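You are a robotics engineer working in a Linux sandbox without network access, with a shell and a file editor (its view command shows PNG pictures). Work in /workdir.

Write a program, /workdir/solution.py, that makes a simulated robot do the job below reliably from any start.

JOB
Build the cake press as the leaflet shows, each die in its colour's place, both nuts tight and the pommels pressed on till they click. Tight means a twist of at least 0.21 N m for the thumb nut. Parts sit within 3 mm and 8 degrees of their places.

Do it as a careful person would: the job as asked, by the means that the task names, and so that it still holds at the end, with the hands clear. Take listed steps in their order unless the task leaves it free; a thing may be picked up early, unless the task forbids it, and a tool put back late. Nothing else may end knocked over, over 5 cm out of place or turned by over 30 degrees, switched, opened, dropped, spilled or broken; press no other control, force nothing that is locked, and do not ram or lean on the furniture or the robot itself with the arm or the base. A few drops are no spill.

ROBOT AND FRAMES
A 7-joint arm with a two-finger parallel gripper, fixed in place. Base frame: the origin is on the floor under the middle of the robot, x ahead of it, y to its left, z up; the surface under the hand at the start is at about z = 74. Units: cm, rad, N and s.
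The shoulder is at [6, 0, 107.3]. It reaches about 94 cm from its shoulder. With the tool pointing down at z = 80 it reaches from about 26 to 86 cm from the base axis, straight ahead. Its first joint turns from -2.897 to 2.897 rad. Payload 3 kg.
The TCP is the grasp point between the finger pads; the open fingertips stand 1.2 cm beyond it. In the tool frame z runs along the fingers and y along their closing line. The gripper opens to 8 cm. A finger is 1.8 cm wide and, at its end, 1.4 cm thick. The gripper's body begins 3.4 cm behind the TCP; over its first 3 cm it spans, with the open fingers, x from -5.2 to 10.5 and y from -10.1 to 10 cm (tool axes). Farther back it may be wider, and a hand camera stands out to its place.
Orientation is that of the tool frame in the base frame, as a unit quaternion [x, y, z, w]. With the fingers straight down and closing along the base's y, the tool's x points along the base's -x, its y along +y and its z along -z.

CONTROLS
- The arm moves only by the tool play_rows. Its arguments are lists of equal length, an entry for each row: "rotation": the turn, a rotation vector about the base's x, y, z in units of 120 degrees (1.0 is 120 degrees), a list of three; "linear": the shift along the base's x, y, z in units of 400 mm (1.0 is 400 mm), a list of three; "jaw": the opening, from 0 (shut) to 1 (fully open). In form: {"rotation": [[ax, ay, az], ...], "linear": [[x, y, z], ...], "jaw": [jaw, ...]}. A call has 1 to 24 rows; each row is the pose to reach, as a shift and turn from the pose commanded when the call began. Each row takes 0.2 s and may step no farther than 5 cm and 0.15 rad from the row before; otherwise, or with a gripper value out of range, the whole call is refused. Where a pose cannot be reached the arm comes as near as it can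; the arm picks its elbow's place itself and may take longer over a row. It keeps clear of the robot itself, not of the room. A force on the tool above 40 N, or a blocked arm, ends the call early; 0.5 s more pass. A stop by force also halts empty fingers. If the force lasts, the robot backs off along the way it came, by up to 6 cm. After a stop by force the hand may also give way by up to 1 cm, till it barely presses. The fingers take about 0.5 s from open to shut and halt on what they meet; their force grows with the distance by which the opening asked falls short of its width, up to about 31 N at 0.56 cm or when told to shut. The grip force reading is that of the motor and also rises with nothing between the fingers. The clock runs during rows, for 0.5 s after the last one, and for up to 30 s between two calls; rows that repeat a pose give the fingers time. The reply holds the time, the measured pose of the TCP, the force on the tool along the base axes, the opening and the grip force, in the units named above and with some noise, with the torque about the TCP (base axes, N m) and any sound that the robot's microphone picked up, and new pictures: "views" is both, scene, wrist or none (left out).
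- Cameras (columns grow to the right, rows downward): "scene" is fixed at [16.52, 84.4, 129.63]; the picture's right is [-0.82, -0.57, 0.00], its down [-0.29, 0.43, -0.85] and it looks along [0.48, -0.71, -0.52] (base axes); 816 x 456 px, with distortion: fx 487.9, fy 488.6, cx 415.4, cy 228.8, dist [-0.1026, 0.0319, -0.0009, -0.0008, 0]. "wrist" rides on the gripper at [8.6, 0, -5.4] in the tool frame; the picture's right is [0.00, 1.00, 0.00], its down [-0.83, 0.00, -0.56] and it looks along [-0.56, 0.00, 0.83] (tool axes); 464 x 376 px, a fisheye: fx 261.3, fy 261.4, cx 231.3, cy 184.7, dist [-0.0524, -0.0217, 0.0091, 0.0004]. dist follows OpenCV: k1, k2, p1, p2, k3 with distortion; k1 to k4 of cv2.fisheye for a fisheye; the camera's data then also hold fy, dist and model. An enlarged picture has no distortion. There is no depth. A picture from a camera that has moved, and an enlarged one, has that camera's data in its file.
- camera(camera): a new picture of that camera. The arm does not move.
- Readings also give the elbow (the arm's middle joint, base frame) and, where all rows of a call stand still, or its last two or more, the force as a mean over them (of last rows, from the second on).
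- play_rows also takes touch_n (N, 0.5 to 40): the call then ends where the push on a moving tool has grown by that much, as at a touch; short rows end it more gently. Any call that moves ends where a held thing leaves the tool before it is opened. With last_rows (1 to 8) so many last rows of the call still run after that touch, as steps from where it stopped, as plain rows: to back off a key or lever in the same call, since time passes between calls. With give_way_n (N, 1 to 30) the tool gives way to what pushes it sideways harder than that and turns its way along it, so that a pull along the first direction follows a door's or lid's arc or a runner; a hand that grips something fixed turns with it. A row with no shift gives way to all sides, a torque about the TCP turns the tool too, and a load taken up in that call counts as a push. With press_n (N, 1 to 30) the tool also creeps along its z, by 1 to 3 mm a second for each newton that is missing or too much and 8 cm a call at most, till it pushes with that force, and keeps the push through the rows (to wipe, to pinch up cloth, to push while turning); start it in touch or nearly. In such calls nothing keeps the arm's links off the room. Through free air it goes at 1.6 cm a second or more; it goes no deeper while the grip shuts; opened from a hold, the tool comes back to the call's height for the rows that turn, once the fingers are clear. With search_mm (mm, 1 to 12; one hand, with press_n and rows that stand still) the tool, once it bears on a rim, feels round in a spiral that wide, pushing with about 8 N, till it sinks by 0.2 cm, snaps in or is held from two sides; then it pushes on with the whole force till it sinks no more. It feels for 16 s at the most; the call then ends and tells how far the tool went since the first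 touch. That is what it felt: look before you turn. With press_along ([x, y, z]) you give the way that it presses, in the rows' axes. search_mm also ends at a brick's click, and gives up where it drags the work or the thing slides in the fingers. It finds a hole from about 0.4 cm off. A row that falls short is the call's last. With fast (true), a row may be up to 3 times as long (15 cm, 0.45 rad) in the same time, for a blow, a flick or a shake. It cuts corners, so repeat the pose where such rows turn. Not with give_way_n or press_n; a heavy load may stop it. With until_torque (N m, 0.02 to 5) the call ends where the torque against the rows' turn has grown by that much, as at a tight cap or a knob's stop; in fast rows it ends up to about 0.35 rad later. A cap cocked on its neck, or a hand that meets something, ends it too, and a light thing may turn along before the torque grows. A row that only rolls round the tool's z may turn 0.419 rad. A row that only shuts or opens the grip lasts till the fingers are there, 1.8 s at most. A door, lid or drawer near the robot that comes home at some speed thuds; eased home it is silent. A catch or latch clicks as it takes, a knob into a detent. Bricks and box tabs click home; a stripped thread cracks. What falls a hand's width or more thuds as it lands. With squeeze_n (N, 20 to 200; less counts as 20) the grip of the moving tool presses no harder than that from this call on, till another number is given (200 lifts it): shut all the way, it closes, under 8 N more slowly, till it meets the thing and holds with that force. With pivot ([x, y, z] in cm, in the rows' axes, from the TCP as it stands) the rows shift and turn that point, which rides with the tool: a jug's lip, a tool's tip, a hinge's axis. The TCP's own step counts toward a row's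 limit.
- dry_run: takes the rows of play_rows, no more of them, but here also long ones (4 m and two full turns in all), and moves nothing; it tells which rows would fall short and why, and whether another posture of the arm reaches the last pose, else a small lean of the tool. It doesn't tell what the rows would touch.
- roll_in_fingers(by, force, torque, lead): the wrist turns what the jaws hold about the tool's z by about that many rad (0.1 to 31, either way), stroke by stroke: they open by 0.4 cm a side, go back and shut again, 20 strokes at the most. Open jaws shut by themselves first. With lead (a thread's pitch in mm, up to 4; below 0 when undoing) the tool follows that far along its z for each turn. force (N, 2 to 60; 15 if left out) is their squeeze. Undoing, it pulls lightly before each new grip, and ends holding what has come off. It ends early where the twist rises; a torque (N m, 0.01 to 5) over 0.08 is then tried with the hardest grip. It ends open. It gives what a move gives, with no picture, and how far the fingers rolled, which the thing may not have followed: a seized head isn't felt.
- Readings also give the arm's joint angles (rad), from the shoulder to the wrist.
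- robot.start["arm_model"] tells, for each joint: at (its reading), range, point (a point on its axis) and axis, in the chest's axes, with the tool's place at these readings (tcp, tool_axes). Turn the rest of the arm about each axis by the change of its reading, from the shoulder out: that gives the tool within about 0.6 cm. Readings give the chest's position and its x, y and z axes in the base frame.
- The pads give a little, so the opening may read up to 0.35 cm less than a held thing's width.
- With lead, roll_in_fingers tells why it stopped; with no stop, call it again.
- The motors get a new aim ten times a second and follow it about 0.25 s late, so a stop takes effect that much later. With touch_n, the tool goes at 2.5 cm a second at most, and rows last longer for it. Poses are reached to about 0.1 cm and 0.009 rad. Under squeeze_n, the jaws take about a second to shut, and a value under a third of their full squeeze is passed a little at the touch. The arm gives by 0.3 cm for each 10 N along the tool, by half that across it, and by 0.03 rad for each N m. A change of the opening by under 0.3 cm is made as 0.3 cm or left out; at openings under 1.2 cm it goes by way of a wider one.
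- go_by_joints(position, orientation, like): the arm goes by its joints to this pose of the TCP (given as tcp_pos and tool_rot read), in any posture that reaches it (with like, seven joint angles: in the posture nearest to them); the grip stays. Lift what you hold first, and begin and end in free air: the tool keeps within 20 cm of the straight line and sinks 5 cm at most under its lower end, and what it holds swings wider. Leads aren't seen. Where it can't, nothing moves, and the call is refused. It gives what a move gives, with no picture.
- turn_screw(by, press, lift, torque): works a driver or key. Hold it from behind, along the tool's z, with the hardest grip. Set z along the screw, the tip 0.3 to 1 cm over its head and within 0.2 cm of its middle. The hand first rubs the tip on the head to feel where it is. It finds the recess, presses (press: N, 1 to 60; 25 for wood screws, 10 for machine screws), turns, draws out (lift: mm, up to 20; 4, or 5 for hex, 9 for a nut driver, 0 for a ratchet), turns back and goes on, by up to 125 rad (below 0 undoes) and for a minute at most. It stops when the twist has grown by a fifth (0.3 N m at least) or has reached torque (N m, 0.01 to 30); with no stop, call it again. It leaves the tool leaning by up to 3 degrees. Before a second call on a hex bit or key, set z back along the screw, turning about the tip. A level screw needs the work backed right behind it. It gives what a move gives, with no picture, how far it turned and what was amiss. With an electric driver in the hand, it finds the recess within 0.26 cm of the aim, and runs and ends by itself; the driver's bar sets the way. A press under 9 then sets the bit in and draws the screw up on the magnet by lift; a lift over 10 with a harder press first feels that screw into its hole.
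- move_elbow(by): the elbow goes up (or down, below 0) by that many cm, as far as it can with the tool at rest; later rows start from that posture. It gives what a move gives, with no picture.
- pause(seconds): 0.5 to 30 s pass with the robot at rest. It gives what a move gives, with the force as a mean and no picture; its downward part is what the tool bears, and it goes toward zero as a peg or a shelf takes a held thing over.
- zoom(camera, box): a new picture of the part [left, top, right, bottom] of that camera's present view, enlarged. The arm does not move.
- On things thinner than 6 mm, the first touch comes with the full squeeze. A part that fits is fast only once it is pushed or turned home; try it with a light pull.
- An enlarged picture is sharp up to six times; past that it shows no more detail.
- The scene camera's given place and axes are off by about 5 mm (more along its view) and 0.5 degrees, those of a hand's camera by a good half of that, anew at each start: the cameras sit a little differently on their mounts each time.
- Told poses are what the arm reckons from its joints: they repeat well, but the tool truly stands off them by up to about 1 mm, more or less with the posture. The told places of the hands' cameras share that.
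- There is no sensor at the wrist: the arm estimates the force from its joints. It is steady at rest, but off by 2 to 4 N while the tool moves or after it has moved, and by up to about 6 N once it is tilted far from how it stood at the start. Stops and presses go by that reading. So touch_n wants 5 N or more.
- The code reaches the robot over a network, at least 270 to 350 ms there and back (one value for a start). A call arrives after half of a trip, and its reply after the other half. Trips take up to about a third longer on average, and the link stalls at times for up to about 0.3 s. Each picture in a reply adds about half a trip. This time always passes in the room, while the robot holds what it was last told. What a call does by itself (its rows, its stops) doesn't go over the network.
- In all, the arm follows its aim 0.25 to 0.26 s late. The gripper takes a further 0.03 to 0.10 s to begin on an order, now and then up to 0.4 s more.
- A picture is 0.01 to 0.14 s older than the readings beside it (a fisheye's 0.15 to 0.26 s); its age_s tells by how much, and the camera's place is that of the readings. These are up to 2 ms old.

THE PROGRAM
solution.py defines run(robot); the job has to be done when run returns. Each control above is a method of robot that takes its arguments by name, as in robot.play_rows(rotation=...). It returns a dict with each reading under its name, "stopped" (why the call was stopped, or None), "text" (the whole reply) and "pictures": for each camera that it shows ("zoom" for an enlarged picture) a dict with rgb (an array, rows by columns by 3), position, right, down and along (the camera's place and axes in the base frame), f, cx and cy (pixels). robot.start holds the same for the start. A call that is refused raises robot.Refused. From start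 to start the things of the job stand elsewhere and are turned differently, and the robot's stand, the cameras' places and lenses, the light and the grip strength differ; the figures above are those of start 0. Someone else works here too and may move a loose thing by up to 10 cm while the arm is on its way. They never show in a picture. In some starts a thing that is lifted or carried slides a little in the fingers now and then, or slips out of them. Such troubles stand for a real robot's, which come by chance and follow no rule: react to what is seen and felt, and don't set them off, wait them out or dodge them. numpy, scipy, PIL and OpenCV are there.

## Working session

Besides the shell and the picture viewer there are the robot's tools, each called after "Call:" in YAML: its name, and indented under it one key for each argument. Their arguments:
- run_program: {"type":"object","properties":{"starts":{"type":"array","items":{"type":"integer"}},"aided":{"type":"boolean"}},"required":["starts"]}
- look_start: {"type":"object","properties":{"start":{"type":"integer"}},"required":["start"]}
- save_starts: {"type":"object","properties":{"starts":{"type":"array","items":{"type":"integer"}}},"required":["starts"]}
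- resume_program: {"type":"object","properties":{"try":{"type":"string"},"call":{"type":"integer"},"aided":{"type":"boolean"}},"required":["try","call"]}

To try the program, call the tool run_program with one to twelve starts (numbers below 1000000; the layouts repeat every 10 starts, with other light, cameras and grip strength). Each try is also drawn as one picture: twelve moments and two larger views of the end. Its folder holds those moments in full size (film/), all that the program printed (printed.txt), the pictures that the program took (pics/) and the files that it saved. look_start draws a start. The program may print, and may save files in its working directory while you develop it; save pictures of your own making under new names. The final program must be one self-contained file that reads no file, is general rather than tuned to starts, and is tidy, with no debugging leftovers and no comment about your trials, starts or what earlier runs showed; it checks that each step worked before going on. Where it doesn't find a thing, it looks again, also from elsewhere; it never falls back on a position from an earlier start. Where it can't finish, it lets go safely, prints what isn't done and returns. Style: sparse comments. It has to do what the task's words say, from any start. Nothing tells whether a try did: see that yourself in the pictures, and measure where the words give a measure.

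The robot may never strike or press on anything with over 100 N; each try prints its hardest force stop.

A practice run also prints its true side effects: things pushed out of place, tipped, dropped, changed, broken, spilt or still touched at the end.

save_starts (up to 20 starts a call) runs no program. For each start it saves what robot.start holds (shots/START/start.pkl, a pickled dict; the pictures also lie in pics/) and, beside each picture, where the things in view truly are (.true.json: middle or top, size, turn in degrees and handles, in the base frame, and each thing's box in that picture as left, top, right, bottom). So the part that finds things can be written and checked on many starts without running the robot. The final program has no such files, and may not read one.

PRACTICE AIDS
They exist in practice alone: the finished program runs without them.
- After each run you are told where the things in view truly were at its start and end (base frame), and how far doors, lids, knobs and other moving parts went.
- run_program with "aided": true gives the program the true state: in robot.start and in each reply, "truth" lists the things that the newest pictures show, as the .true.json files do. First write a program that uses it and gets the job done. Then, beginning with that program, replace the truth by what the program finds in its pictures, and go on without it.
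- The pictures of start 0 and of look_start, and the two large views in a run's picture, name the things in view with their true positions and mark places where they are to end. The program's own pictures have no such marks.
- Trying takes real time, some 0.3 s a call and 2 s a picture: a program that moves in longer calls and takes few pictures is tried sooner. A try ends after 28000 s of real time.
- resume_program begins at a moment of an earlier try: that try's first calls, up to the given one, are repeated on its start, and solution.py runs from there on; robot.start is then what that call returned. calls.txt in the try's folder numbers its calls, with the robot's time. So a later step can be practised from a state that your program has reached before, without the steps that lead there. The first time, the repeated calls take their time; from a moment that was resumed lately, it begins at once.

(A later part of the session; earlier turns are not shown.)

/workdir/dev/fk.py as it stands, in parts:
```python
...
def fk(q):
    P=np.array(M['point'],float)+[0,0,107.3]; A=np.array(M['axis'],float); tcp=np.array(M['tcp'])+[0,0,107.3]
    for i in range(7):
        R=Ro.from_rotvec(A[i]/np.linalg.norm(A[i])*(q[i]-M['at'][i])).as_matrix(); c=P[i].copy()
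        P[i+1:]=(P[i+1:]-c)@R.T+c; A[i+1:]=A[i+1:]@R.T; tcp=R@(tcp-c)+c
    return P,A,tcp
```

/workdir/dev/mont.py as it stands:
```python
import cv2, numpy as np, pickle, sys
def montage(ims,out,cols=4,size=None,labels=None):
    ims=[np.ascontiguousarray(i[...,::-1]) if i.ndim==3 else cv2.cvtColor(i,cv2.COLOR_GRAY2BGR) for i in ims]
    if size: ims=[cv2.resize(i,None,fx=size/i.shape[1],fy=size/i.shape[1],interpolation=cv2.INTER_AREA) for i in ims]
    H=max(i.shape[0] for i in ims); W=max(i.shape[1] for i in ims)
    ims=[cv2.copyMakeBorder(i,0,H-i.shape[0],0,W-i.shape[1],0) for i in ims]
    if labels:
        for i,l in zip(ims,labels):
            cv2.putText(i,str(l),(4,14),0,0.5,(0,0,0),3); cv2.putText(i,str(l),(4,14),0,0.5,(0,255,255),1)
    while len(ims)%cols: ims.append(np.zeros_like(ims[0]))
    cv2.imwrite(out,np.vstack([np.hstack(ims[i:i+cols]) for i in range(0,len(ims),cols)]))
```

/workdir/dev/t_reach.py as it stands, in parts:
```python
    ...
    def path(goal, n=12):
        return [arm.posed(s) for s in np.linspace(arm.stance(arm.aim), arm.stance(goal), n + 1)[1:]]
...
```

```bash
cd /workdir; cat src/k_*.py; cat dev/build.sh dev/harness.py dev/lg.sh dev/t_drop.py dev/state.py dev/off.py dev/ed.py
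```

```text
@dataclass
class Step:
    """One part going on; heights are those of its underside over the base's top."""
    kind: Kind
    along: float
    seat: float
    rims: tuple             # heights at which it has to enter something, the first one first
    top: object             # what shows of it when it sits
    target: object = None   # what shows of its seat
    target_at: float = 0.0
    tap: float = 0.0        # the opening at which the fingertips can press on it

    @property
    def entry(self):
        return self.rims[0]


def leaflet():
    stations, stem_top = (0, -PITCH, PITCH), RED.height + PLUNGERS.height
    bar_top = SHOULDER + BAR.height
    return [Step(PLATE, 0, 0, (STUD_TOP, SHOULDER), PLATE.shape),
            *(Step(kind, x, 0, (PLATE.height, PEG.height), DIE_TOP)
              for kind, x in zip((RED, YELLOW, GREEN), stations)),
            *(Step(TUBES, x, 0, (RED.height, PLATE.height), TUBE_TOP, DIE_TOP, tap=3.4) for x in stations),
            *(Step(PLUNGERS, x, RED.height, (TUBES.height,), STEM_TOP, TUBE_TOP) for x in stations),
            Step(BAR, 0, SHOULDER, (stem_top, STUD_TOP), BAR.shape),
            *(Step(BUSHES, x, bar_top - 1.04, (stem_top, bar_top), FLANGE, STEM_TOP, RED.height, 1.4) for x in stations),
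            *(Step(NUTS, x, bar_top, (STUD_TOP,), NUT, STUD) for x in (-SPAN, SPAN)),
            *(Step(POMMELS, x, stem_top - 1.2, (stem_top,), POMMEL, STEM_TOP, RED.height) for x in stations)]


class Builder(Handler):
    """Puts the press together."""
    TWIST, LEAD, TRIES = 0.32, 1.25, 7

    def __init__(self, robot):
        super().__init__(robot)
        self.steps, self.mislaid, self.doubt_base = leaflet(), None, False

    def seat_of(self, step):
        return self.base.pose @ Pose(np.array([step.along, 0, step.seat]))

    def press_before(self, kind):
        """The press as it will stand when the last part of this kind is fetched."""
        steps = leaflet()
        last = max(i for i, step in enumerate(steps) if step.kind is kind)
        return [Thing(step.kind, self.seat_of(step), True) for step in steps[:last]]

    def make_room(self):
        """Moves the parts aside that the growing press would keep the hand from."""
        room, kinds = self.room, list(dict.fromkeys(step.kind for step in leaflet()))
        for i, kind in enumerate(kinds):
            for thing in room.loose(kind):
                gone = [t for earlier in kinds[:i] for t in room.loose(earlier)]
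                with room.imagining(self.press_before(kind), gone):
                    hemmed_in = not self.grasp_for(thing, 0.8)
                if hemmed_in and thing in room.things:
                    note('make room', kind.name, thing.pose.p)
                    self.take(thing)
                    self.park()

    def at_seat(self, step, hands, opening):
        """Of the hand's poses at a seat, the one that leaves it most room."""
        seat, twists = self.seat_of(step), [self.arm.stance(hand)[3] for hand in hands]
        hand = self.room.best([(h, 0.1 * abs(t - 0.3) + 0.2 * (t > 2.9)) for h, t in zip(hands, twists)],
                              hand_boxes(opening), [t for t in self.room.things if t.fitted and t.covers(seat.p, 0)])
        if not hand:
            raise Trouble(f'the hand has no room to fit the {step.kind.name}')
        return hand

    def turns(self, step, pose):
        spins = (0, 180) if step.kind.length else range(0, 360, 5)
        return [pose.moved(0, np.radians(spin) * Z) for spin in spins]

    def aim(self, step):
        """Brings the held part over its seat, from the side of the press, and measures where it has to go."""
        kind, base, arm = step.kind, self.base.pose, self.arm
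        hands = [self.holding(pose) for pose in self.turns(step, self.seat_of(step))]
        seat = self.at_seat(step, hands, min(kind.width + 1.2, 8)) @ self.held.pose
        hand = self.at_height(seat, step.entry + 2.1)
        side = self.at_height(seat, 3.5).moved(9 * np.sign(base.into(arm.aim.p)[1]) * base.R[:, 1])
        self.travel(hand, [side] * bool(apart(arm.aim.p, hand.p) > 9 and arm.reaches(side, 1)))
        rim = ball(level(seat.p, base.p[2] + step.entry), min(step.target.radius, kind.width / 2) + 0.5) if step.target else ()
        view = self.check_hold(also=rim)
        if not self.holds_well():
            raise Trouble(f'the {kind.name} has slid in the fingers')
        if not step.target:
            return seat
        view.cover(arm.pose.out(self.held.points()))
        target = base @ Pose(np.array([step.along, 0, step.target_at]))
        pose, support = search(view, step.target, [target], [0.3, 0.3, 0.03, 0, 0, 0], [(X, 0.4), (Y, 0.4)], 0.04)
        note('target', kind.name, support, base.R.T @ (pose.p - target.p), hand.R.T @ (pose.p - target.p), np.degrees(arm.stance(hand)[3]))
        if support < 0.4:
            self.doubt_base = True
            raise Trouble(f'the seat of the {kind.name} is not as expected')
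        return seat.moved(pose.p - target.p)

    def height(self):
        return (self.arm.pose @ self.held.pose).p[2] - self.base.pose.p[2]

    def at_height(self, pose, height):
        """The hand's pose that holds the part straight over this pose, at a height above the base."""
        return self.holding(Pose(level(pose.p, self.base.pose.p[2] + height), pose.R))

    def on_rim(self, step):
        return any(-0.25 < self.height() - rim < 0.2 for rim in step.rims)

    def bear_down(self, goal, force):
        """Goes down to the goal and on, until the hand pushes with this force."""
        arm = self.arm
        goal = goal.moved(-(0.4 + 0.06 * force) * Z)
        return arm.follow([goal], max(0.12, arm.aim.gap(goal)[0] / 23.5), touch_n=force)

    def lower(self, step, seat):
        """Threads the held part onto its seat and pushes it home; tells whether it has gone in."""
        arm, centre = self.arm, Pose(self.seat_of(step).p, seat.R)
        arm.go(self.at_height(seat, step.entry + 0.35), step=0.4)
        path = [self.at_height(seat, step.entry - 0.3)]
        if step.kind is BUSHES:
            # The stem has some play: the bush draws it into the middle of the bar's hole.
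            seat = centre
            path += [self.at_height(seat, step.rims[1] + 0.6)]
        if step.entry - step.seat > 3:
            path += [self.at_height(seat, max(step.seat + 1, step.rims[1] + 0.4))]
        if not arm.follow(path, 0.14, touch_n=6):
            self.bear_down(self.holding(seat), 6)
        note('lowered', step.kind.name, self.height() - step.seat, (arm.pose @ self.held.pose).p - seat.p, arm.reading['wrist_force'])
        for _ in step.rims:
            if self.on_rim(step):
                arm.play([arm.aim] * 3, press_n=12, search_mm=2.5)
                note('searched', self.height() - step.seat, (arm.pose @ self.held.pose).p - seat.p, arm.reading['stopped'])
        if step.kind is not NUTS and step.seat + 0.12 < self.height() < step.entry - 0.1:
            self.bear_down(self.at_height(arm.pose @ self.held.pose, step.seat), 24)
            note('pushed', self.height() - step.seat, (arm.pose @ self.held.pose).p - seat.p, arm.sounds)
            if self.height() < step.seat + 0.3:
                arm.go(arm.aim.moved(level(self.holding(centre).p - arm.aim.p, 0.05)), step=0.1)
        if step.seat - 0.4 < self.height() < step.rims[-1] - 0.25:
            return True
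        arm.creep(arm.aim.moved((step.entry + 2.1 - self.height()) * Z))
        return False

    def seen_on_seat(self, step, thing):
        """Looks at a part that was put on, and returns by how much it stands proud."""
        seat = Pose(self.seat_of(step).p, thing.pose.R)
        rise = min(step.entry - step.seat, 2.0)
        points = Thing(step.kind, seat).points()
        points = points[points[:, 2] > seat.p[2] + step.kind.height - 2]
        view = self.eye.look(np.vstack([points + shift for shift in ball(rise / 2 * Z, 0.3 + rise / 2)]))
        pose, support = search(view, step.top, [seat.moved((rise / 2 - 0.1) * Z)], [0.1, 0.1, 0.3, 0, 0, 0.01],
                               [(X, 0.16), (Y, 0.16), (Z, rise / 2 + 0.2)], 0.08)
        note('seated', step.kind.name, support, self.base.pose.R.T @ (pose.p - seat.p))
        if support < 0.45 or apart(pose.p, seat.p) > 0.4:
            if thing.stray:
                self.room.things.remove(thing)
                self.mislaid = seat.p
            thing.stray = self.doubt_base = True
            raise Trouble(f'the {step.kind.name} was not seen on its seat')
        thing.pose, thing.stray = pose, False
        return pose.p[2] - seat.p[2]

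    def hover(self, step, point, opening):
        """Brings the fingertips over a point of the press, and returns the pose in which they touch it."""
        arm, hand = self.arm, Pose(point + 1.2 * Z, self.base.pose.R @ DOWN)
        hand = self.at_seat(step, self.turns(step, hand), opening)
        arm.jaw = opening
        self.travel(hand.moved(Z))
        return hand

    def tap(self, step, thing, force):
        """Presses on a part with the fingertips; returns by how much it then stands proud."""
        point = thing.pose.out([PITCH / 2 * bool(step.kind.length), 0, step.kind.height])
        hand = self.hover(step, point, step.tap)
        self.bear_down(hand.moved((self.seat_of(step).p[2] - thing.pose.p[2]) * Z), force)
        note('tapped', self.arm.pose.p - hand.p, self.arm.sounds)
        self.arm.go(hand.moved(0.8 * Z), step=0.5)
        self.arm.grip(min(step.kind.width + 1.2, 8))
        return self.seen_on_seat(step, thing)

    def screw(self, step, thing):
        """Runs a nut down its stud until it bears on the bar with the wanted twist."""
        arm, by = self.arm, 25
        for _ in range(8):
            grasp = Pose(level(self.seat_of(step).p, thing.pose.p[2] + NUTS.tips + 1.2),
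                         turn(swing(arm.aim.R[:, 2], -Z)) @ arm.aim.R)
            arm.creep(Pose(level(grasp.p, arm.aim.p[2]), grasp.R))
            arm.creep(grasp)
            stopped = arm.call('roll_in_fingers', by=by, force=15, torque=self.TWIST, lead=np.copysign(self.LEAD, by))
            note('rolled', arm.reading['fingers rolled'], stopped, arm.reading['ft_torque'], arm.sounds)
            arm.grip(NUTS.width + 1.2)
            proud, tight = self.seen_on_seat(step, thing), 'torque asked' in str(stopped)
            if tight and proud < 0.2:
                arm.creep(arm.aim.moved(2.5 * Z))
                return
            by = -7 if tight and by > 0 else 25
        raise Trouble('the thumb nut did not come tight')

    def finish(self, step, thing):
        """Checks a part that is on its seat, and does what it still takes to make it fast."""
        proud = self.seen_on_seat(step, thing)
        if step.kind is NUTS:
            return self.screw(step, thing)
        for force in (30, 38):
            if proud > 0.15 or (step.kind is POMMELS and 'snap' not in self.arm.sounds):
                proud = self.tap(step, thing, force)
        if proud > 0.25:
            self.pick(thing)
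            raise Trouble(f'the {step.kind.name} did not go home')

    def on_seat(self, step):
        return next((t for t in self.room.things
                     if t.kind is step.kind and t.fitted and apart(t.pose.p, self.seat_of(step).p) < 2), None)

    def fit_part(self, step):
        thing = self.on_seat(step)
        if thing:
            top = self.seat_of(step).p + (min(step.entry - step.seat, 2) + step.kind.height) * Z
            self.hover(step, top, min(step.kind.width + 1.2, 8))
        else:
            self.fetch(step.kind)
            self.arm.sounds = ''
            if not any(self.lower(step, self.aim(step)) for _ in range(2)):
                self.doubt_base = True
                raise Trouble(f'the {step.kind.name} did not go onto its seat')
            thing = self.let_go(True)
        self.finish(step, thing)

    def recover(self, step):
        """After a mishap: draws back, sets down what the hand still holds, and looks for what it has lost."""
        arm = self.arm
        if self.held and not arm.loaded:
            lost, self.held = arm.pose @ self.held.pose, None
            if step and apart(lost.p, self.seat_of(step).p) < 2 and not self.on_seat(step):
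                self.room.things.append(Thing(step.kind, self.seat_of(step), fitted=True))
            else:
                self.mislaid = lost.p
        arm.follow([arm.aim @ Pose(-2.5 * Z)], 0.5, touch_n=8)
        if self.held:
            self.check_hold(strict=False)
            self.park()
        arm.jaw = 8.0 if arm.pose.p[2] > self.room.table + 18 else arm.jaw
        if self.doubt_base:
            self.doubt_base = False
            self.follow_base()
        if self.mislaid is not None:
            place, self.mislaid = self.mislaid, None
            self.take_stock(self.look_over(place))

    def persist(self, action, step=None):
        """Does something, and after a mishap sets things right and tries again."""
        for attempt in range(self.TRIES):
            try:
                if attempt:
                    self.recover(step)
                return action(step) if step else action()
            except Trouble as trouble:
                note('TROUBLE', trouble)
                print(f'Try {attempt + 1}: {trouble}.')
        raise Trouble(f'{self.TRIES} tries failed')

    def build(self):
        self.persist(self.gauge)
        self.persist(self.survey)
        with suppress(Trouble):
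            self.persist(self.make_room)
        while self.steps:
            note('STEP', _dump(self, f'state{19 - len(self.steps):02d}.pkl'))
            self.persist(self.fit_part, self.steps[0])
            self.steps.pop(0)

    def withdraw(self):
        """Ends with the hand empty and well above the table."""
        arm = self.arm
        with suppress(Trouble):
            if arm.loaded:
                self.park()
        with suppress(Trouble):
            if arm.loaded:
                arm.follow([Pose(level(arm.aim.p, self.room.table), arm.aim.R)], 0.5, touch_n=5)
                self.let_go(False)
        with suppress(Trouble):
            arm.follow([arm.aim.moved(max(self.room.table + 28 - arm.aim.p[2], 0) * Z)], 1)
            arm.grip(8)


def run(robot):
    builder = Builder(robot)
    try:
        builder.build()
        print('The press is built.')
    except Trouble as trouble:
        print(f'Stopped, as {trouble}. Not fitted: {", ".join(step.kind.name for step in builder.steps)}.')
    finally:
        builder.withdraw()
#!/bin/bash
# build.sh [extra file]: development build
cd /workdir && cat src/[a-y]_*.py dev/state.py $1 dev/harness.py > solution.py && python -c "import ast;ast.parse(open('/workdir/solution.py').read())"


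# ---- development only ----
import pickle as _pk, time as _tm
_T0 = _tm.time(); _N = [0]; _LOG = []
def _fmt(a):
    if isinstance(a, (float, np.floating)): return f'{a:.3f}'.rstrip('0').rstrip('.')
    if isinstance(a, (list, tuple, np.ndarray)): return '[' + ' '.join(_fmt(x) for x in a) + ']'
    if isinstance(a, Pose): return _fmt(a.p) + _fmt(np.round(np.degrees(turn_of(a.R)), 2))
    return str(a)
def note(*a):
    with open('log.txt', 'a') as f: f.write(f'#{_C[0]} ' + ' '.join(_fmt(x) for x in a) + '\n')
def _overlay(v, shape, pose):
    im = np.clip(v.rgb * min(2.0, 110 / v.rgb.mean()), 0, 255).astype(np.uint8)
    P, N = v.edges(shape, pose)
    if len(P):
        o, w = v.offsets(P, N, 2); ok = (abs(o) < max(1.1 * v.pixel(P), .015)) & (w > .2)
        for u, g in zip(v.project(P), ok): cv2.circle(im, tuple(np.round(u * 16).astype(int)), 16, (0, 255, 255) if g else (255, 0, 255), -1, cv2.LINE_AA, 4)
    return im
_search = search
def search(view, shape, poses, *a, **k):
    r = _search(view, shape, poses, *a, **k)
    im = _overlay(view, shape, r[0]); _N[0] += 1
    cv2.putText(im, f'#{_C[0]} {r[1]:.2f}', (4, 20), 0, .7, (255, 255, 0), 2)
    cv2.imwrite(f'fit_{_C[0]:04d}_{_N[0]:03d}.jpg', im[..., ::-1])
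    return r
_C = [0]
class _Spy:
    def __init__(s, r): s._r = r; s.start = r.start; s.Refused = r.Refused
    def __getattr__(s, n):
        f = getattr(s._r, n)
        def g(**k):
            _C[0] += 1
            r = f(**k)
            with open('raw.txt', 'a') as o:
                o.write(f"#{_C[0]} {n} {len(k.get('jaw', []))} { {a: b for a, b in k.items() if a not in ('jaw', 'linear', 'rotation', 'box')} } " + ' '.join(_fmt(r.get(x)) for x in ('clock', 'tcp_pos', 'wrist_force', 'opening', 'grasp_force', 'joint angles', 'stopped') if x in r) + '\n')
            with open('texts.txt', 'a') as o: o.write(f"#{_C[0]} {n}\n{r['text']}\n")
            return r
        return g
_run = run
def run(robot):
    try: _run(_Spy(robot))
    finally: note('end', _tm.time() - _T0, _tm.process_time())
#!/bin/bash
# lg.sh RUN : shortened log
sed 's/stopped in row \([0-9]*\): the force on the tool changed.*as far along as the tool got/TOUCH\1/; s/; the commanded pose is now the measured one//' /workdir/runs/$1/${2:-log}.txt | cut -c1-${3:-200}

def run(robot):
    b = Builder(robot); arm, room = b.arm, b.room
    b.find_base(); b.gauge(); b.survey()
    _dump(b, 'state00.pkl')
    arm.go(arm.at(np.array([55, 0, 100.])))
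    for r, twist, lean, az in ((55, 180, 50, 0), (55, 180, 70, 0), (45, 180, 60, 0), (55, 0, -50, 0), (55, 0, 50, 90), (70, 0, -30, 0)):
        st = [r, 0, room.table + 3, np.radians(twist), *np.radians(lean) * heading(np.radians(az) - np.pi / 2)[:2]]
        a = arm.stance(arm.aim)
        rows = [arm.posed(s) for s in np.linspace(a, st, 9)[1:]]
        res = robot.dry_run(linear=[((row.p - arm.aim.p) / 40).tolist() for row in rows], rotation=[(turn_of(row.R @ arm.aim.R.T) / np.radians(120)).tolist() for row in rows], jaw=[1] * 8)
        note('dry', r, twist, lean, az, arm.reaches(rows[-1]), {k: v for k, v in res.items() if k != 'pictures'})
    plan = [(BUSHES, 0, 7), (BUSHES, 65, 4), (BUSHES, 100, 5), (POMMELS, 0, 7), (POMMELS, 70, 3), (POMMELS, 100, 4), (PLUNGERS, 0, 6), (PLUNGERS, 45, 2),
            (NUTS, 45, 3), (NUTS, 110, 4), (RED, 115, 4), (GREEN, 90, 1), (TUBES, 85, 0.7), (YELLOW, 0, 9)]
    for n, (kind, angle, height) in enumerate(plan):
        try:
            thing = min(b.loose(kind), key=lambda t: apart(t.pose.p, arm.shoulder))
            thing = b.refind(thing); place = thing.pose.p.copy()
            lean = min(angle / 2, 45) if kind is not PLUNGERS else 0
            if lean > 20:
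                def leaned(t, margin=0.15):
                    for l in np.radians([lean, 35, 28, 20, 10, 0]):
                        centre = t.pose.p + max(kind.tips + 0.7, 0.2 + 1.2 * np.cos(l) + 0.9 * abs(np.sin(l))) * Z
                        g = room.best([(arm.at(centre, tw, l), 0) for tw in (np.pi, 0)], hand_boxes(b.gape(kind)), [t], margin)
                        if g: return g
                b.grasp_for = leaned
            try: b.pick(thing)
            finally: b.__dict__.pop('grasp_for', None)
            st = arm.stance(arm.aim); l0 = np.linalg.norm(st[4:])
            arm.go(arm.aim.moved(14 * Z))
            up = arm.at(arm.aim.p, st[3], max(l0 - np.radians(angle), np.radians(-62)))
            arm.go(up)
            low = min((arm.aim @ b.held.pose).out(b.held.outline())[:, 2].min(), arm.aim.out(np.array([c for box in hand_boxes(5)[:8] for c in itertools.product(*box.T)]))[:, 2].min())
            arm.follow([arm.aim.moved((room.table + height - low) * Z)], 0.5, touch_n=8)
            note('DROP', n, kind.name, np.degrees((arm.pose @ b.held.pose).tilt), arm.pose.p, arm.reading['joint angles'], arm.aim.gap(arm.pose))
            b.held = None; arm.grip(8); note('heard', arm.reading.get('heard'))
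            arm.go(arm.aim.moved(10 * Z))
            spot = level(arm.shoulder + np.clip(apart(place, arm.shoulder) - 9, 30, 72) * heading(arm.bearing(place)), room.table + 27)
            b.travel(arm.at(spot)); arm.raise_elbow()
            b.eye.look(); note('WIDE', n, kind.name, place)
            _dump(b, f'state{n + 1:02d}.pkl')
            b.eye.look(ball(place + Z, 6)); note('ZOOM', n)
            room.things.append(Thing(kind, Pose(place), True))
        except Trouble as e:
            note('TROUBLE', n, e); b.held = None; arm.grip(8); arm.follow([arm.aim.moved(6 * Z)], 0.5, touch_n=8)
    for radius, angles in ((27, (-50, 0, 50)), (58, (56, 28, 0, -28, -56))):
        for angle in angles:
            b.overview(radius, arm.bearing(b.base.pose.p) + np.radians(angle)); note('OVER')

_KINDS = {k.name: k for k in (*ROUND, PLATE, BAR, STAND, REST)}
def _dump(b, name):
    import pickle
    th = lambda t: (t.kind.name, t.pose.p, t.pose.R, t.fitted, t.stray, t.support)
    pickle.dump(dict(mount=(b.eye.mount.p, b.eye.mount.R), axes=b.eye.axes, lens=(b.eye.lens, b.eye.distortion, b.eye.size), table=b.room.table, things=[th(t) for t in b.room.things],
        held=th(b.held) if b.held else None, seen=b.room.seen, wood=b.room.wood, clutter=b.room.clutter, aim=(b.arm.aim.p, b.arm.aim.R), jaw=b.arm.jaw, shoulder=b.arm.shoulder, left=len(b.steps)), open(name, 'wb'))
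    return name
def _load(robot, name, cls):
    import pickle
    d = pickle.load(open(name, 'rb')); th = lambda t: Thing(_KINDS[t[0]], Pose(t[1], t[2]), *t[3:])
    b = cls.__new__(cls); a = b.arm = Arm.__new__(Arm); e = b.eye = Eye.__new__(Eye)
    a.robot, a.reading, a.jaw, a.aim, a.shoulder = robot, robot.start, d['jaw'], Pose(*d['aim']), d['shoulder']
    a.loaded, a.sounds, a.shunned = bool(d['held']), '', []
    if 'tcp_pos' not in a.reading: a.reading = robot.pause(seconds=0.5)
    if a.aim.gap(a.pose)[0] > 0.5: note('DIVERGED', a.aim.p, a.pose.p); a.aim = a.pose
    e.arm, e.axes, e.mount = a, d['axes'], Pose(*d['mount']); e.lens, e.distortion, e.size = d['lens']
    r = b.room = Room(a, d['table']); r.things = [th(t) for t in d['things']]; r.seen, r.wood, r.clutter = d['seen'], d['wood'], d['clutter']
    b.base = [t for t in r.things if t.kind is STAND][0]; b.held = th(d['held']) if d['held'] else None
    b.kept_clear = []
    b.surveyed, b.mislaid, b.doubt_base, b.steps = True, None, False, leaflet()[19 - d.get('left', 19):]
    return b
# offline: load a state without a robot
import sys; sys.path.insert(0,'/workdir/dev')
from common import *
exec(open('/workdir/dev/state.py').read())
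def note(*a): print(*a)
class Fake:
    def __init__(s, name):
        d=pickle.load(open(name,'rb'))
        s.start=dict(tcp_pos=d['aim'][0], tool_rot=Rotation.from_matrix(d['aim'][1]).as_quat(), opening=d['jaw'])
def load(name): return _load(Fake(name), name, Builder)
def edit(p,*pairs):
    p='/workdir/'+p; s=open(p).read()
    for a,b in pairs:
        assert s.count(a)==1,(p,a,s.count(a))
        s=s.replace(a,b)
    open(p,'w').write(s)
```

```bash
cd /workdir; dev/lg.sh 027_start19 log 220 | tail -40; dev/lg.sh 027_start19 raw 260 | sed -n '350,362p'; cat dev/fk.py
```

```text
#297 hold plunger 0.937 [-0.019 0.007 7.989] [0.009 0.034 0] [-0.345 0.053 -0] 0.99
#299 hold plunger 0.919 [-0.012 -0.013 7.996] [0.008 -0.02 0.007] [0.15 0.106 0] 0.99
#299 target plunger 0.956 [0.051 0.014 0.007] [-0.001 -0.053 -0.007] 17.042
#302 lowered plunger -0.016 [0.039 -0.012 -0.023] [-1.1 0.2 3.1]
#305 seated plunger 0.982 [0.075 0.052 0.013]
#305 STEP state10.pkl
#310 sight guide bar 1 [0.186 0.283 -0.042] [-0 0 -0.325] [89.994 0 -0]
#313 sight guide bar 0.938 [0.004 0.014 0.028] [-0 0 0.009] [89.268 0 -0]
#316 grip 3.57 41.1
#318 hold guide bar 0.958 [0.005 -0.001 1.436] [-0.02 -0.001 0.002] [-0.014 0.01 0.016] 3.57
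#321 hold guide bar 0.897 [0.019 -0.005 1.438] [0.014 -0.004 0.002] [0.05 0.055 -0.109] 3.57
#324 lowered guide bar -0.028 [0.026 -0.013 -0.028] [-0.7 0.9 -1.1]
#327 seated guide bar 0.847 [0.001 0.05 0.032]
#327 STEP state11.pkl
#333 sight bush 0.907 [0.216 0.089 0.011] [0 0 0] [15 0 -0]
#336 grip 2.49 41
#338 hold bush 0.971 [0.056 -0.027 2.336] [0.035 -0.017 -0.01] [0.146 0.189 -0] 2.49
#340 hold bush 0.949 [0.048 -0.029 2.35] [-0.008 -0.002 0.013] [-0.067 0.092 0] 2.49
#340 target bush 0.869 [0.028 0.067 0.004] [-0.042 -0.06 -0.005] 27.296
#344 lowered bush 0.04 [0.027 -0.046 0.04] [0.8 0.2 2.3]
#347 seated bush 0.722 [0.02 0.056 0.035]
#347 STEP state12.pkl
#353 sight bush 0.992 [0.108 0.079 0.048] [-0 -0 0] [174.949 -14.112 -34.465]
#355 TROUBLE the hand met something on its way
#362 sight bush 0.898 [0.198 0.058 -0.038] [0 0 -0] [15 0 -0]
#365 grip 2.46 41
#367 hold bush 0.967 [0.015 -0.013 2.309] [0.036 -0.018 -0.038] [0.199 0.168 0] 2.46
#371 hold bush 0.939 [0.019 -0.013 2.307] [0.003 0 -0.001] [-0.013 0.081 -0] 2.46
#371 target bush 0.915 [-0.071 0.001 0.01] [-0.044 0.055 -0.01] 25.58
#375 lowered bush 0.063 [0.012 0.033 0.063] [-0.2 -0.5 0.9]
#378 seated bush 0.722 [-0.037 0.047 0.054]
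#378 STEP state13.pkl
#382 TROUBLE the hand cannot get at the bush
#387 TROUBLE the hand cannot get at the bush
#392 TROUBLE the hand cannot get at the bush
#397 TROUBLE the hand cannot get at the bush
#402 TROUBLE the hand cannot get at the bush
#407 TROUBLE the hand cannot get at the bush
#412 TROUBLE the hand cannot get at the bush
#414 end 1177.467 63.698
#350 play_rows 24 {} 668.6 [86.83 -24.73 87.39] [-0.3 1.1 -0.2] 4.08 0 [-0.337 0.986 0.042 1.285 -0.274 0.271 -2.662] None
#351 play_rows 2 {} 670.6 [87.45 -25.01 86.84] [1 1.3 0.1] 4.08 0 [-0.353 1.023 0.054 1.25 -0.346 0.234 -2.786] None
#352 play_rows 15 {'touch_n': 12} 674.5 [87.49 -25.02 79.52] [-0.8 1.8 3.6] 4.08 0.1 [-0.346 1.19 0.04 1.136 -0.361 0.175 -2.766] None
#353 zoom 0 {'camera': 'wrist'} None
#354 play_rows 1 {} 676.1 [87.55 -24.93 79.54] [-1.1 0.7 2.9] 4.08 0 [-0.342 1.192 0.038 1.134 -0.361 0.178 -2.763] None
#355 play_rows 9 {'touch_n': 12} 677.5 [87.93 -25.07 79.14] [0.4 0.2 0.4] 4.08 0 [-0.344 1.218 0.042 1.091 -0.361 0.195 -2.768] TOUCH3
#356 play_rows 6 {'touch_n': 8} 679.5 [86.51 -24.44 81.14] [0.9 1.6 1] 4.08 0.1 [-0.333 1.108 0.019 1.246 -0.379 0.15 -2.73] None
#357 play_rows 24 {} 685.7 [48.22 -31.49 97.61] [1.8 0.2 1] 4.08 0.1 [-0.309 0.014 -0.339 2.356 0.066 0.649 -0.661] None
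#358 play_rows 6 {} 687.7 [39.53 -29.86 101.08] [1.4 0.2 0.8] 4.08 0 [-0.4 -0.229 -0.325 2.48 -0.089 0.878 0.07] None
#359 zoom 0 {'camera': 'wrist'} None
#360 play_rows 7 {} 691.3 [46.33 -35.84 86.54] [-0.2 -0.1 0.9] 4.08 0 [-0.407 0.321 -0.311 2.258 0.183 0.583 -0.389] None
#361 play_rows 17 {'touch_n': 12} 695.5 [46.36 -35.85 78.43] [0 -0.2 0.6] 4.08 0 [-0.468 0.515 -0.229 2.227 0.286 0.426 -0.463] None
#362 zoom 0 {'camera': 'wrist'} None
import pickle, numpy as np
from scipy.spatial.transform import Rotation as Ro
M=pickle.load(open('/workdir/shots/0/start.pkl','rb'))['arm_model']
def fk(q):
    P=np.array(M['point'],float)+[0,0,107.3]; A=np.array(M['axis'],float); tcp=np.array(M['tcp'])+[0,0,107.3]
    for i in range(7):
        R=Ro.from_rotvec(A[i]/np.linalg.norm(A[i])*(q[i]-M['at'][i])).as_matrix(); c=P[i].copy()
        P[i+1:]=(P[i+1:]-c)@R.T+c; A[i+1:]=A[i+1:]@R.T; tcp=R@(tcp-c)+c
    return P,A,tcp
```

```bash
cd /workdir; dev/lg.sh 027_start16 log 220 | sed -n '1,200p' | grep -v inspect | sed -n '1,75p'; dev/lg.sh 027_start16 raw 260 | sed -n '146,160p'
```

```text
#15 feel TOUCH16 [42.76 -49.69 76.84] [1.7 -0.1 0] [42.737 -49.693 75.661]
#34 calibrated 9 0.031 [8.344 0.006 -5.247] [0.46 -0.102 -0.336] [40.939 -48.054 75.64] -134.778
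#73 pruned pommel [87.219 -8.571 74.036] 0.461
#73 make room bed plate [47.932 -55.045 75.24]
#78 sight bed plate 0.997 [0.239 -0.023 -0.029] [-0 0 0.308] [94.798 0 -0]
#81 sight bed plate 0.923 [0.012 -0.006 0.017] [-0 0 -0.014] [94.96 0 -0]
#84 grip 5.76 31.1
#86 hold bed plate 0.915 [0.071 0.002 1.331] [0.121 0.002 -0.01] [-0.024 0.268 -0.32] 5.76
#86 park [9.122 -64.292 74.108] 0.25 0 [123.762 0.298 -0.402]
#89 hold bed plate 0.958 [0.069 0.001 1.334] [-0.002 -0.002 0.003] [-0.011 -0.12 -0.017] 5.76
#90 set down [0.03 0.03 -0.002] TOUCH11 [-1.689 0.785 0.171 1.794 -0.208 0.585 -2.03]
#92 make room guide bar [32.911 -39.322 74.04]
#97 sight guide bar 0.977 [-0.001 -0.014 -0.002] [-0 0 0.77] [101.581 0 -0]
#100 sight guide bar 0.871 [0 -0.028 0.038] [-0 0 0.006] [102.362 0 -0]
#103 grip 3.56 31.1
#105 hold guide bar 0.943 [-0.042 0.004 1.534] [0.002 0.004 0.05] [0.112 0.251 -0.123] 3.56
#105 park [27.003 -40.845 74.081] 0.158 0 [91.081 0.236 -0.441]
#108 hold guide bar 0.954 [-0.04 0 1.54] [0.002 -0.004 0.006] [-0.008 0.056 -0.071] 3.56
#109 set down [-0.007 -0.06 -0.041] TOUCH12 [-1.211 0.452 0.084 2.482 -0.133 0.211 -1.499]
#111 make room pommel [30.893 -84.526 74.023]
#113 clear way plunger [22.791 -64.234 73.993]
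#118 sight plunger 0.883 [-0.168 0.039 0.013] [-0 0 -0] [0 0 -0]
#121 grip 1 31.5
#123 hold plunger 0.919 [0.04 0.007 7.958] [0.035 0.005 -0.037] [-0.049 -0.179 0] 1
#123 park [-2.885 -59.664 74.043] 0.072 0 [0.289 0 -0]
#126 hold plunger 0.949 [0.026 0.003 7.964] [-0.013 -0.005 0.006] [0.04 -0.002 -0] 1
#127 set down [0.002 -0.056 0.014] TOUCH13 [-1.435 0.569 -0.283 1.997 0.264 0.614 -0.182]
#129 clear way plunger [27.307 -71.378 73.961]
#134 sight plunger 0.911 [0.02 0.112 0.043] [-0 0 -0] [15 0 -0]
#137 grip 1 31
#139 hold plunger 0.928 [-0.044 -0.019 7.912] [0.017 -0.007 -0.044] [0.005 -0.209 0] 1
#139 park [31.827 -66.814 74.049] 0.258 0 [15.183 0.403 0.296]
#142 hold plunger 0.878 [-0.053 -0.019 7.916] [-0.009 0 0.004] [0.002 -0.009 0] 1
#143 set down [0.057 -0.043 -0.005] TOUCH13 [-1.121 0.841 -0.099 1.464 0.096 0.848 -0.314]
#151 sight pommel 1 [-0.041 0.175 -0.009] [-0 -0 0] [164.847 -44.105 -1.081]
#153 TROUBLE the hand met something on its way
#154 STEP state00.pkl
#160 sight bed plate 1 [-0.093 -0.648 -1.197] [-0.124 -0.047 0.596] [-56.94 0 -0]
#163 sight bed plate 0.987 [0.03 0.053 0.009] [0 -0 -0.014] [-56.231 0 -0]
#166 grip 5.76 30.8
#168 hold bed plate 0.944 [-0.06 0.002 1.305] [-0.05 0.002 0.007] [0.035 0.043 0.309] 5.76
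#170 hold bed plate 0.759 [-0.012 -0.004 1.296] [0.048 -0.006 -0.008] [0.093 -0.044 0.096] 5.76
#173 lowered bed plate 6.054 [0.058 0.034 6.054] [0.7 -0.4 -0.6]
#174 searched -0.086 [0.06 0.14 -0.086] stopped in row 3: the force on the tool passed its limit at 40 N (the readings are from after the stop)
#177 seated bed plate 0.982 [0.005 -0.036 -0.003]
#177 STEP state01.pkl
#182 sight red die 0.891 [-0.025 0.006 0.026] [0 0 0] [15 0 -0]
#185 grip 4.24 31.2
#187 hold red die 0.946 [0.042 -0.013 2.089] [0.055 -0.011 -0.015] [0.148 0.289 0] 4.24
#190 hold red die 0.9 [0.033 -0.014 2.098] [-0.009 -0.002 0.009] [0.008 -0.035 0] 4.24
#193 lowered red die -0.008 [0.026 -0.003 -0.008] [1.4 0.8 0.7]
#196 seated red die 0.902 [-0.005 0.051 -0.019]
#196 STEP state02.pkl
#201 sight yellow die 0.912 [-0.004 -0.059 0.006] [0 0 -0] [-5 0 -0]
#204 grip 4.24 31.4
#206 hold yellow die 0.88 [0.034 -0.011 2.093] [0.067 -0.01 -0.02] [-0.062 0.34 -0] 4.24
#209 hold yellow die 0.894 [0.027 -0.007 2.097] [-0.007 0.004 0.003] [-0.035 -0.094 -0] 4.24
#212 lowered yellow die -0.007 [0.039 0.026 -0.007] [1 1.5 -0.4]
#215 seated yellow die 0.928 [-0.024 0.043 0.006]
#215 STEP state03.pkl
#220 sight green die 0.845 [0.019 0.045 0.057] [-0 0 0] [15 0 -0]
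#223 grip 4.24 31.1
#225 hold green die 0.916 [0.036 -0.009 2.059] [0.103 -0.011 -0.023] [0.172 0.136 0] 4.24
#228 hold green die 0.884 [0.059 -0.005 2.049] [0.023 0.004 -0.01] [-0.026 0.246 -0] 4.24
#231 lowered green die 0.02 [0.046 0.024 0.02] [0.2 -0.2 0.4]
#234 seated green die 0.921 [-0.09 0.033 -0.021]
#234 STEP state04.pkl
#239 sight tube 0.812 [0.03 -0.03 0.076] [-0 -0 -0] [15 0 -0]
#242 grip 4.88 31.5
#244 hold tube 0.793 [0.011 -0.005 2.984] [0.007 -0.005 -0.002] [0.051 0.24 0] 4.88
#246 hold tube 0.806 [0.012 -0.014 2.983] [0 -0.008 -0.002] [0.161 -0.064 -0] 4.88
#246 target tube 0.869 [-0.017 0.075 0.008] [-0.077 0.008 -0.007] 15.769
#249 lowered tube -0.043 [0.026 -0.036 -0.05] [2.4 1.1 -0.4]
#252 seated tube 0.771 [-0.003 0.092 -0.023]
#252 STEP state05.pkl
#146 play_rows 8 {} 258.8 [26.29 -69.01 101.05] [0.7 2.1 -0.8] 2.2 0 [-1.131 0.602 -0.206 1.372 0.127 1.18 -0.066] None
#147 zoom 0 {'camera': 'wrist'} None
#148 play_rows 24 {} 265.8 [30.68 -80.51 87.25] [2.3 1.2 -0.8] 4.48 0.1 [-1.236 0.983 -0.106 1.311 -0.731 0.159 -2.124] None
#149 play_rows 1 {} 266.8 [30.79 -80.68 86.88] [2.7 -0.5 -0.7] 4.48 0.1 [-1.23 1 -0.12 1.297 -0.754 0.14 -2.143] None
#150 play_rows 16 {'touch_n': 12} 270.9 [30.84 -80.67 79.01] [3 -1 1.9] 4.48 0 [-1.197 1.187 -0.192 1.166 -0.757 0.08 -2.065] None
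#151 zoom 0 {'camera': 'wrist'} None
#152 play_rows 1 {} 272.4 [30.79 -80.52 79] [3 -0.2 -0.8] 4.48 0.1 [-1.192 1.182 -0.202 1.178 -0.761 0.073 -2.056] None
#153 play_rows 9 {'touch_n': 12} 274 [30.17 -81.72 78.46] [4 -0.1 -0.7] 4.48 0.2 [-1.227 1.232 -0.168 1.094 -0.744 0.105 -2.098] stopped in row 5: the arm was blocked (forearm on something outside)
#154 play_rows 6 {'touch_n': 8} 276 [30.25 -79.9 80.17] [3.2 0.1 0.2] 4.48 0 [-1.171 1.131 -0.234 1.246 -0.777 0.052 -2.021] None
#155 play_rows 24 {} 283.4 [11.02 -58.95 98.94] [1.5 -0.8 -1.4] 4.48 0.1 [-1.274 0.176 -0.213 2.1 0.037 0.764 -0.419] None
#156 play_rows 4 {} 285 [8.78 -55.24 101.09] [1.9 0.6 0.5] 4.48 0 [-1.255 0.086 -0.269 2.129 0.024 0.932 -0.017] None
#157 zoom 0 {'camera': 'wrist'} None
#158 play_rows 10 {} 289 [9.34 -63.66 86.57] [1.2 -0.6 0.2] 7.28 0 [-1.237 0.555 -0.3 1.874 0.229 0.745 0.848] None
#159 play_rows 1 {'touch_n': 12} 290 [9.34 -63.63 86.22] [0.9 -0.2 -1.2] 7.28 0.1 [-1.239 0.56 -0.298 1.874 0.232 0.74 0.845] None
#160 zoom 0 {'camera': 'wrist'} None
```

```bash
cd /workdir; sed -n '/^#355 /,/^#356 /p' runs/027_start19/texts.txt; sed -n '/^#352 /,/^#353 /p' runs/027_start19/texts.txt; sed -n '/^#153 /,/^#154 /p' runs/027_start16/texts.txt; ls runs/027_start16 | grep -v fit_; cat dev/common.py; python - <<'E'
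import sys; sys.path.insert(0,'/workdir/dev')
from fk import *
np.set_printoptions(precision=2,suppress=True)
for q in ([-1.227,1.232,-0.168,1.094,-0.744,0.105,-2.098],[-0.344,1.218,0.042,1.091,-0.361,0.195,-2.768]):
    P,A,t=fk(q); print(P,'\n',A,'\n',t)
E
```

```text
#355 play_rows
clock: 677.5
tcp_pos: [87.93, -25.07, 79.14]
tool_rot: [0.93, -0.182, 0.312, 0.062]
wrist_force: [0.4, 0.2, 0.4]
ft_torque: [0.02, -0.08, 0.3]
opening: 4.08
grasp_force: 0.0
joint angles: [-0.344, 1.218, 0.042, 1.091, -0.361, 0.195, -2.768]
elbow: [36.7, -10.63, 110.48]
joints allow a turn about the tool's z of: [5.585, -1.047]
chest position: [0.0, -0.0, 107.29]
chest axes: [[1.0, 0.0, 0.0], [0.0, 1.0, 0.0], [0.0, 0.0, 1.0]]
stopped in row 3: the force on the tool changed by as much as was asked; the commanded pose now lies on the row's line, as far along as the tool got
#356 play_rows
#352 play_rows
clock: 674.5
tcp_pos: [87.49, -25.02, 79.52]
tool_rot: [0.93, -0.181, 0.314, 0.061]
wrist_force: [-0.8, 1.8, 3.6]
ft_torque: [-0.18, -0.09, 0.33]
opening: 4.08
grasp_force: 0.1
joint angles: [-0.346, 1.19, 0.04, 1.136, -0.361, 0.175, -2.766]
elbow: [36.58, -10.71, 111.39]
joints allow a turn about the tool's z of: [5.585, -1.222]
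chest position: [-0.01, -0.0, 107.29]
chest axes: [[1.0, 0.0, 0.0001], [0.0, 1.0, 0.0], [-0.0001, 0.0, 1.0]]
#353 zoom
#153 play_rows
clock: 274.0
tcp_pos: [30.17, -81.72, 78.46]
tool_rot: [0.661, -0.649, 0.269, 0.264]
wrist_force: [4.0, -0.1, -0.7]
ft_torque: [-0.03, 0.27, -0.18]
opening: 4.48
grasp_force: 0.2
joint angles: [-1.227, 1.232, -0.168, 1.094, -0.744, 0.105, -2.098]
elbow: [15.69, -31.1, 110.1]
joints allow a turn about the tool's z of: [5.411, -1.745]
the forearm leant on something, up to 34 N
chest position: [-0.01, 0.01, 107.3]
chest axes: [[1.0, 0.0, 0.0002], [0.0, 1.0, -0.0001], [-0.0002, 0.0001, 1.0]]
stops so far: 1
stopped in row 5: the arm was blocked (forearm on something outside); the commanded pose is now the measured one
#154 play_rows
calls.txt
film
film.png
log.txt
pics
printed.txt
raw.txt
solution.py
state00.pkl
state01.pkl
state02.pkl
state03.pkl
state04.pkl
state05.pkl
state06.pkl
state07.pkl
state08.pkl
state09.pkl
state10.pkl
state11.pkl
state12.pkl
state13.pkl
state14.pkl
state15.pkl
state16.pkl
state17.pkl
state18.pkl
texts.txt
import sys, glob, pickle, json
src=''.join(open(f).read() for f in sorted(glob.glob('/workdir/src/[a-y]_*.py')))
exec(compile(src,'src','exec'))
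from mont import montage
def told(s): return Pose(np.array(s['position'],float),Rotation.from_matrix(np.array([s['right'],s['down'],s['along']]).T).as_matrix())
def overlay(v,shape,pose,k=1):
    im=np.clip(v.rgb*min(2.0,110/v.rgb.mean()),0,255).astype(np.uint8)
    im=cv2.resize(im,None,fx=k,fy=k,interpolation=cv2.INTER_CUBIC)
    P,N=v.edges(shape,pose)
    if len(P):
        o,w=v.offsets(P,N,2); ok=(abs(o)<max(1.1*v.pixel(P),.015))&(w>.2)
        for u,g in zip(v.project(P),ok): cv2.circle(im,tuple(np.round(((u+.5)*k-.5)*16).astype(int)),16,(0,255,255) if g else (255,0,255),-1,cv2.LINE_AA,4)
    return im
[[  6.     0.   107.3 ]
 [  6.     0.   107.3 ]
 [ 16.05 -28.06 117.8 ]
 [ 15.66 -31.07 110.13]
 [ 22.17 -64.3   90.22]
 [ 22.17 -64.3   90.22]
 [ 29.97 -74.8   85.67]] 
 [[ 0.    0.    1.  ]
 [ 0.94  0.34  0.  ]
 [ 0.32 -0.89  0.33]
 [ 0.95  0.28 -0.16]
 [ 0.1  -0.73 -0.67]
 [ 0.49  0.63 -0.61]
 [ 0.01 -0.7  -0.71]] 
 [ 30.1  -81.8   78.53]
[[  6.     0.   107.3 ]
 [  6.     0.   107.3 ]
 [ 33.92 -10.   118.22]
 [ 36.72 -10.63 110.48]
 [ 69.1  -20.89  90.77]
 [ 69.1  -20.89  90.77]
 [ 82.35 -22.82  87.19]] 
 [[ 0.    0.    1.  ]
 [ 0.34  0.94  0.  ]
 [ 0.88 -0.32  0.35]
 [ 0.32  0.95  0.04]
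 [ 0.71 -0.21 -0.67]
 [ 0.08  0.97 -0.22]
 [ 0.56 -0.23 -0.8 ]] 
 [ 87.95 -25.13  79.23]
```

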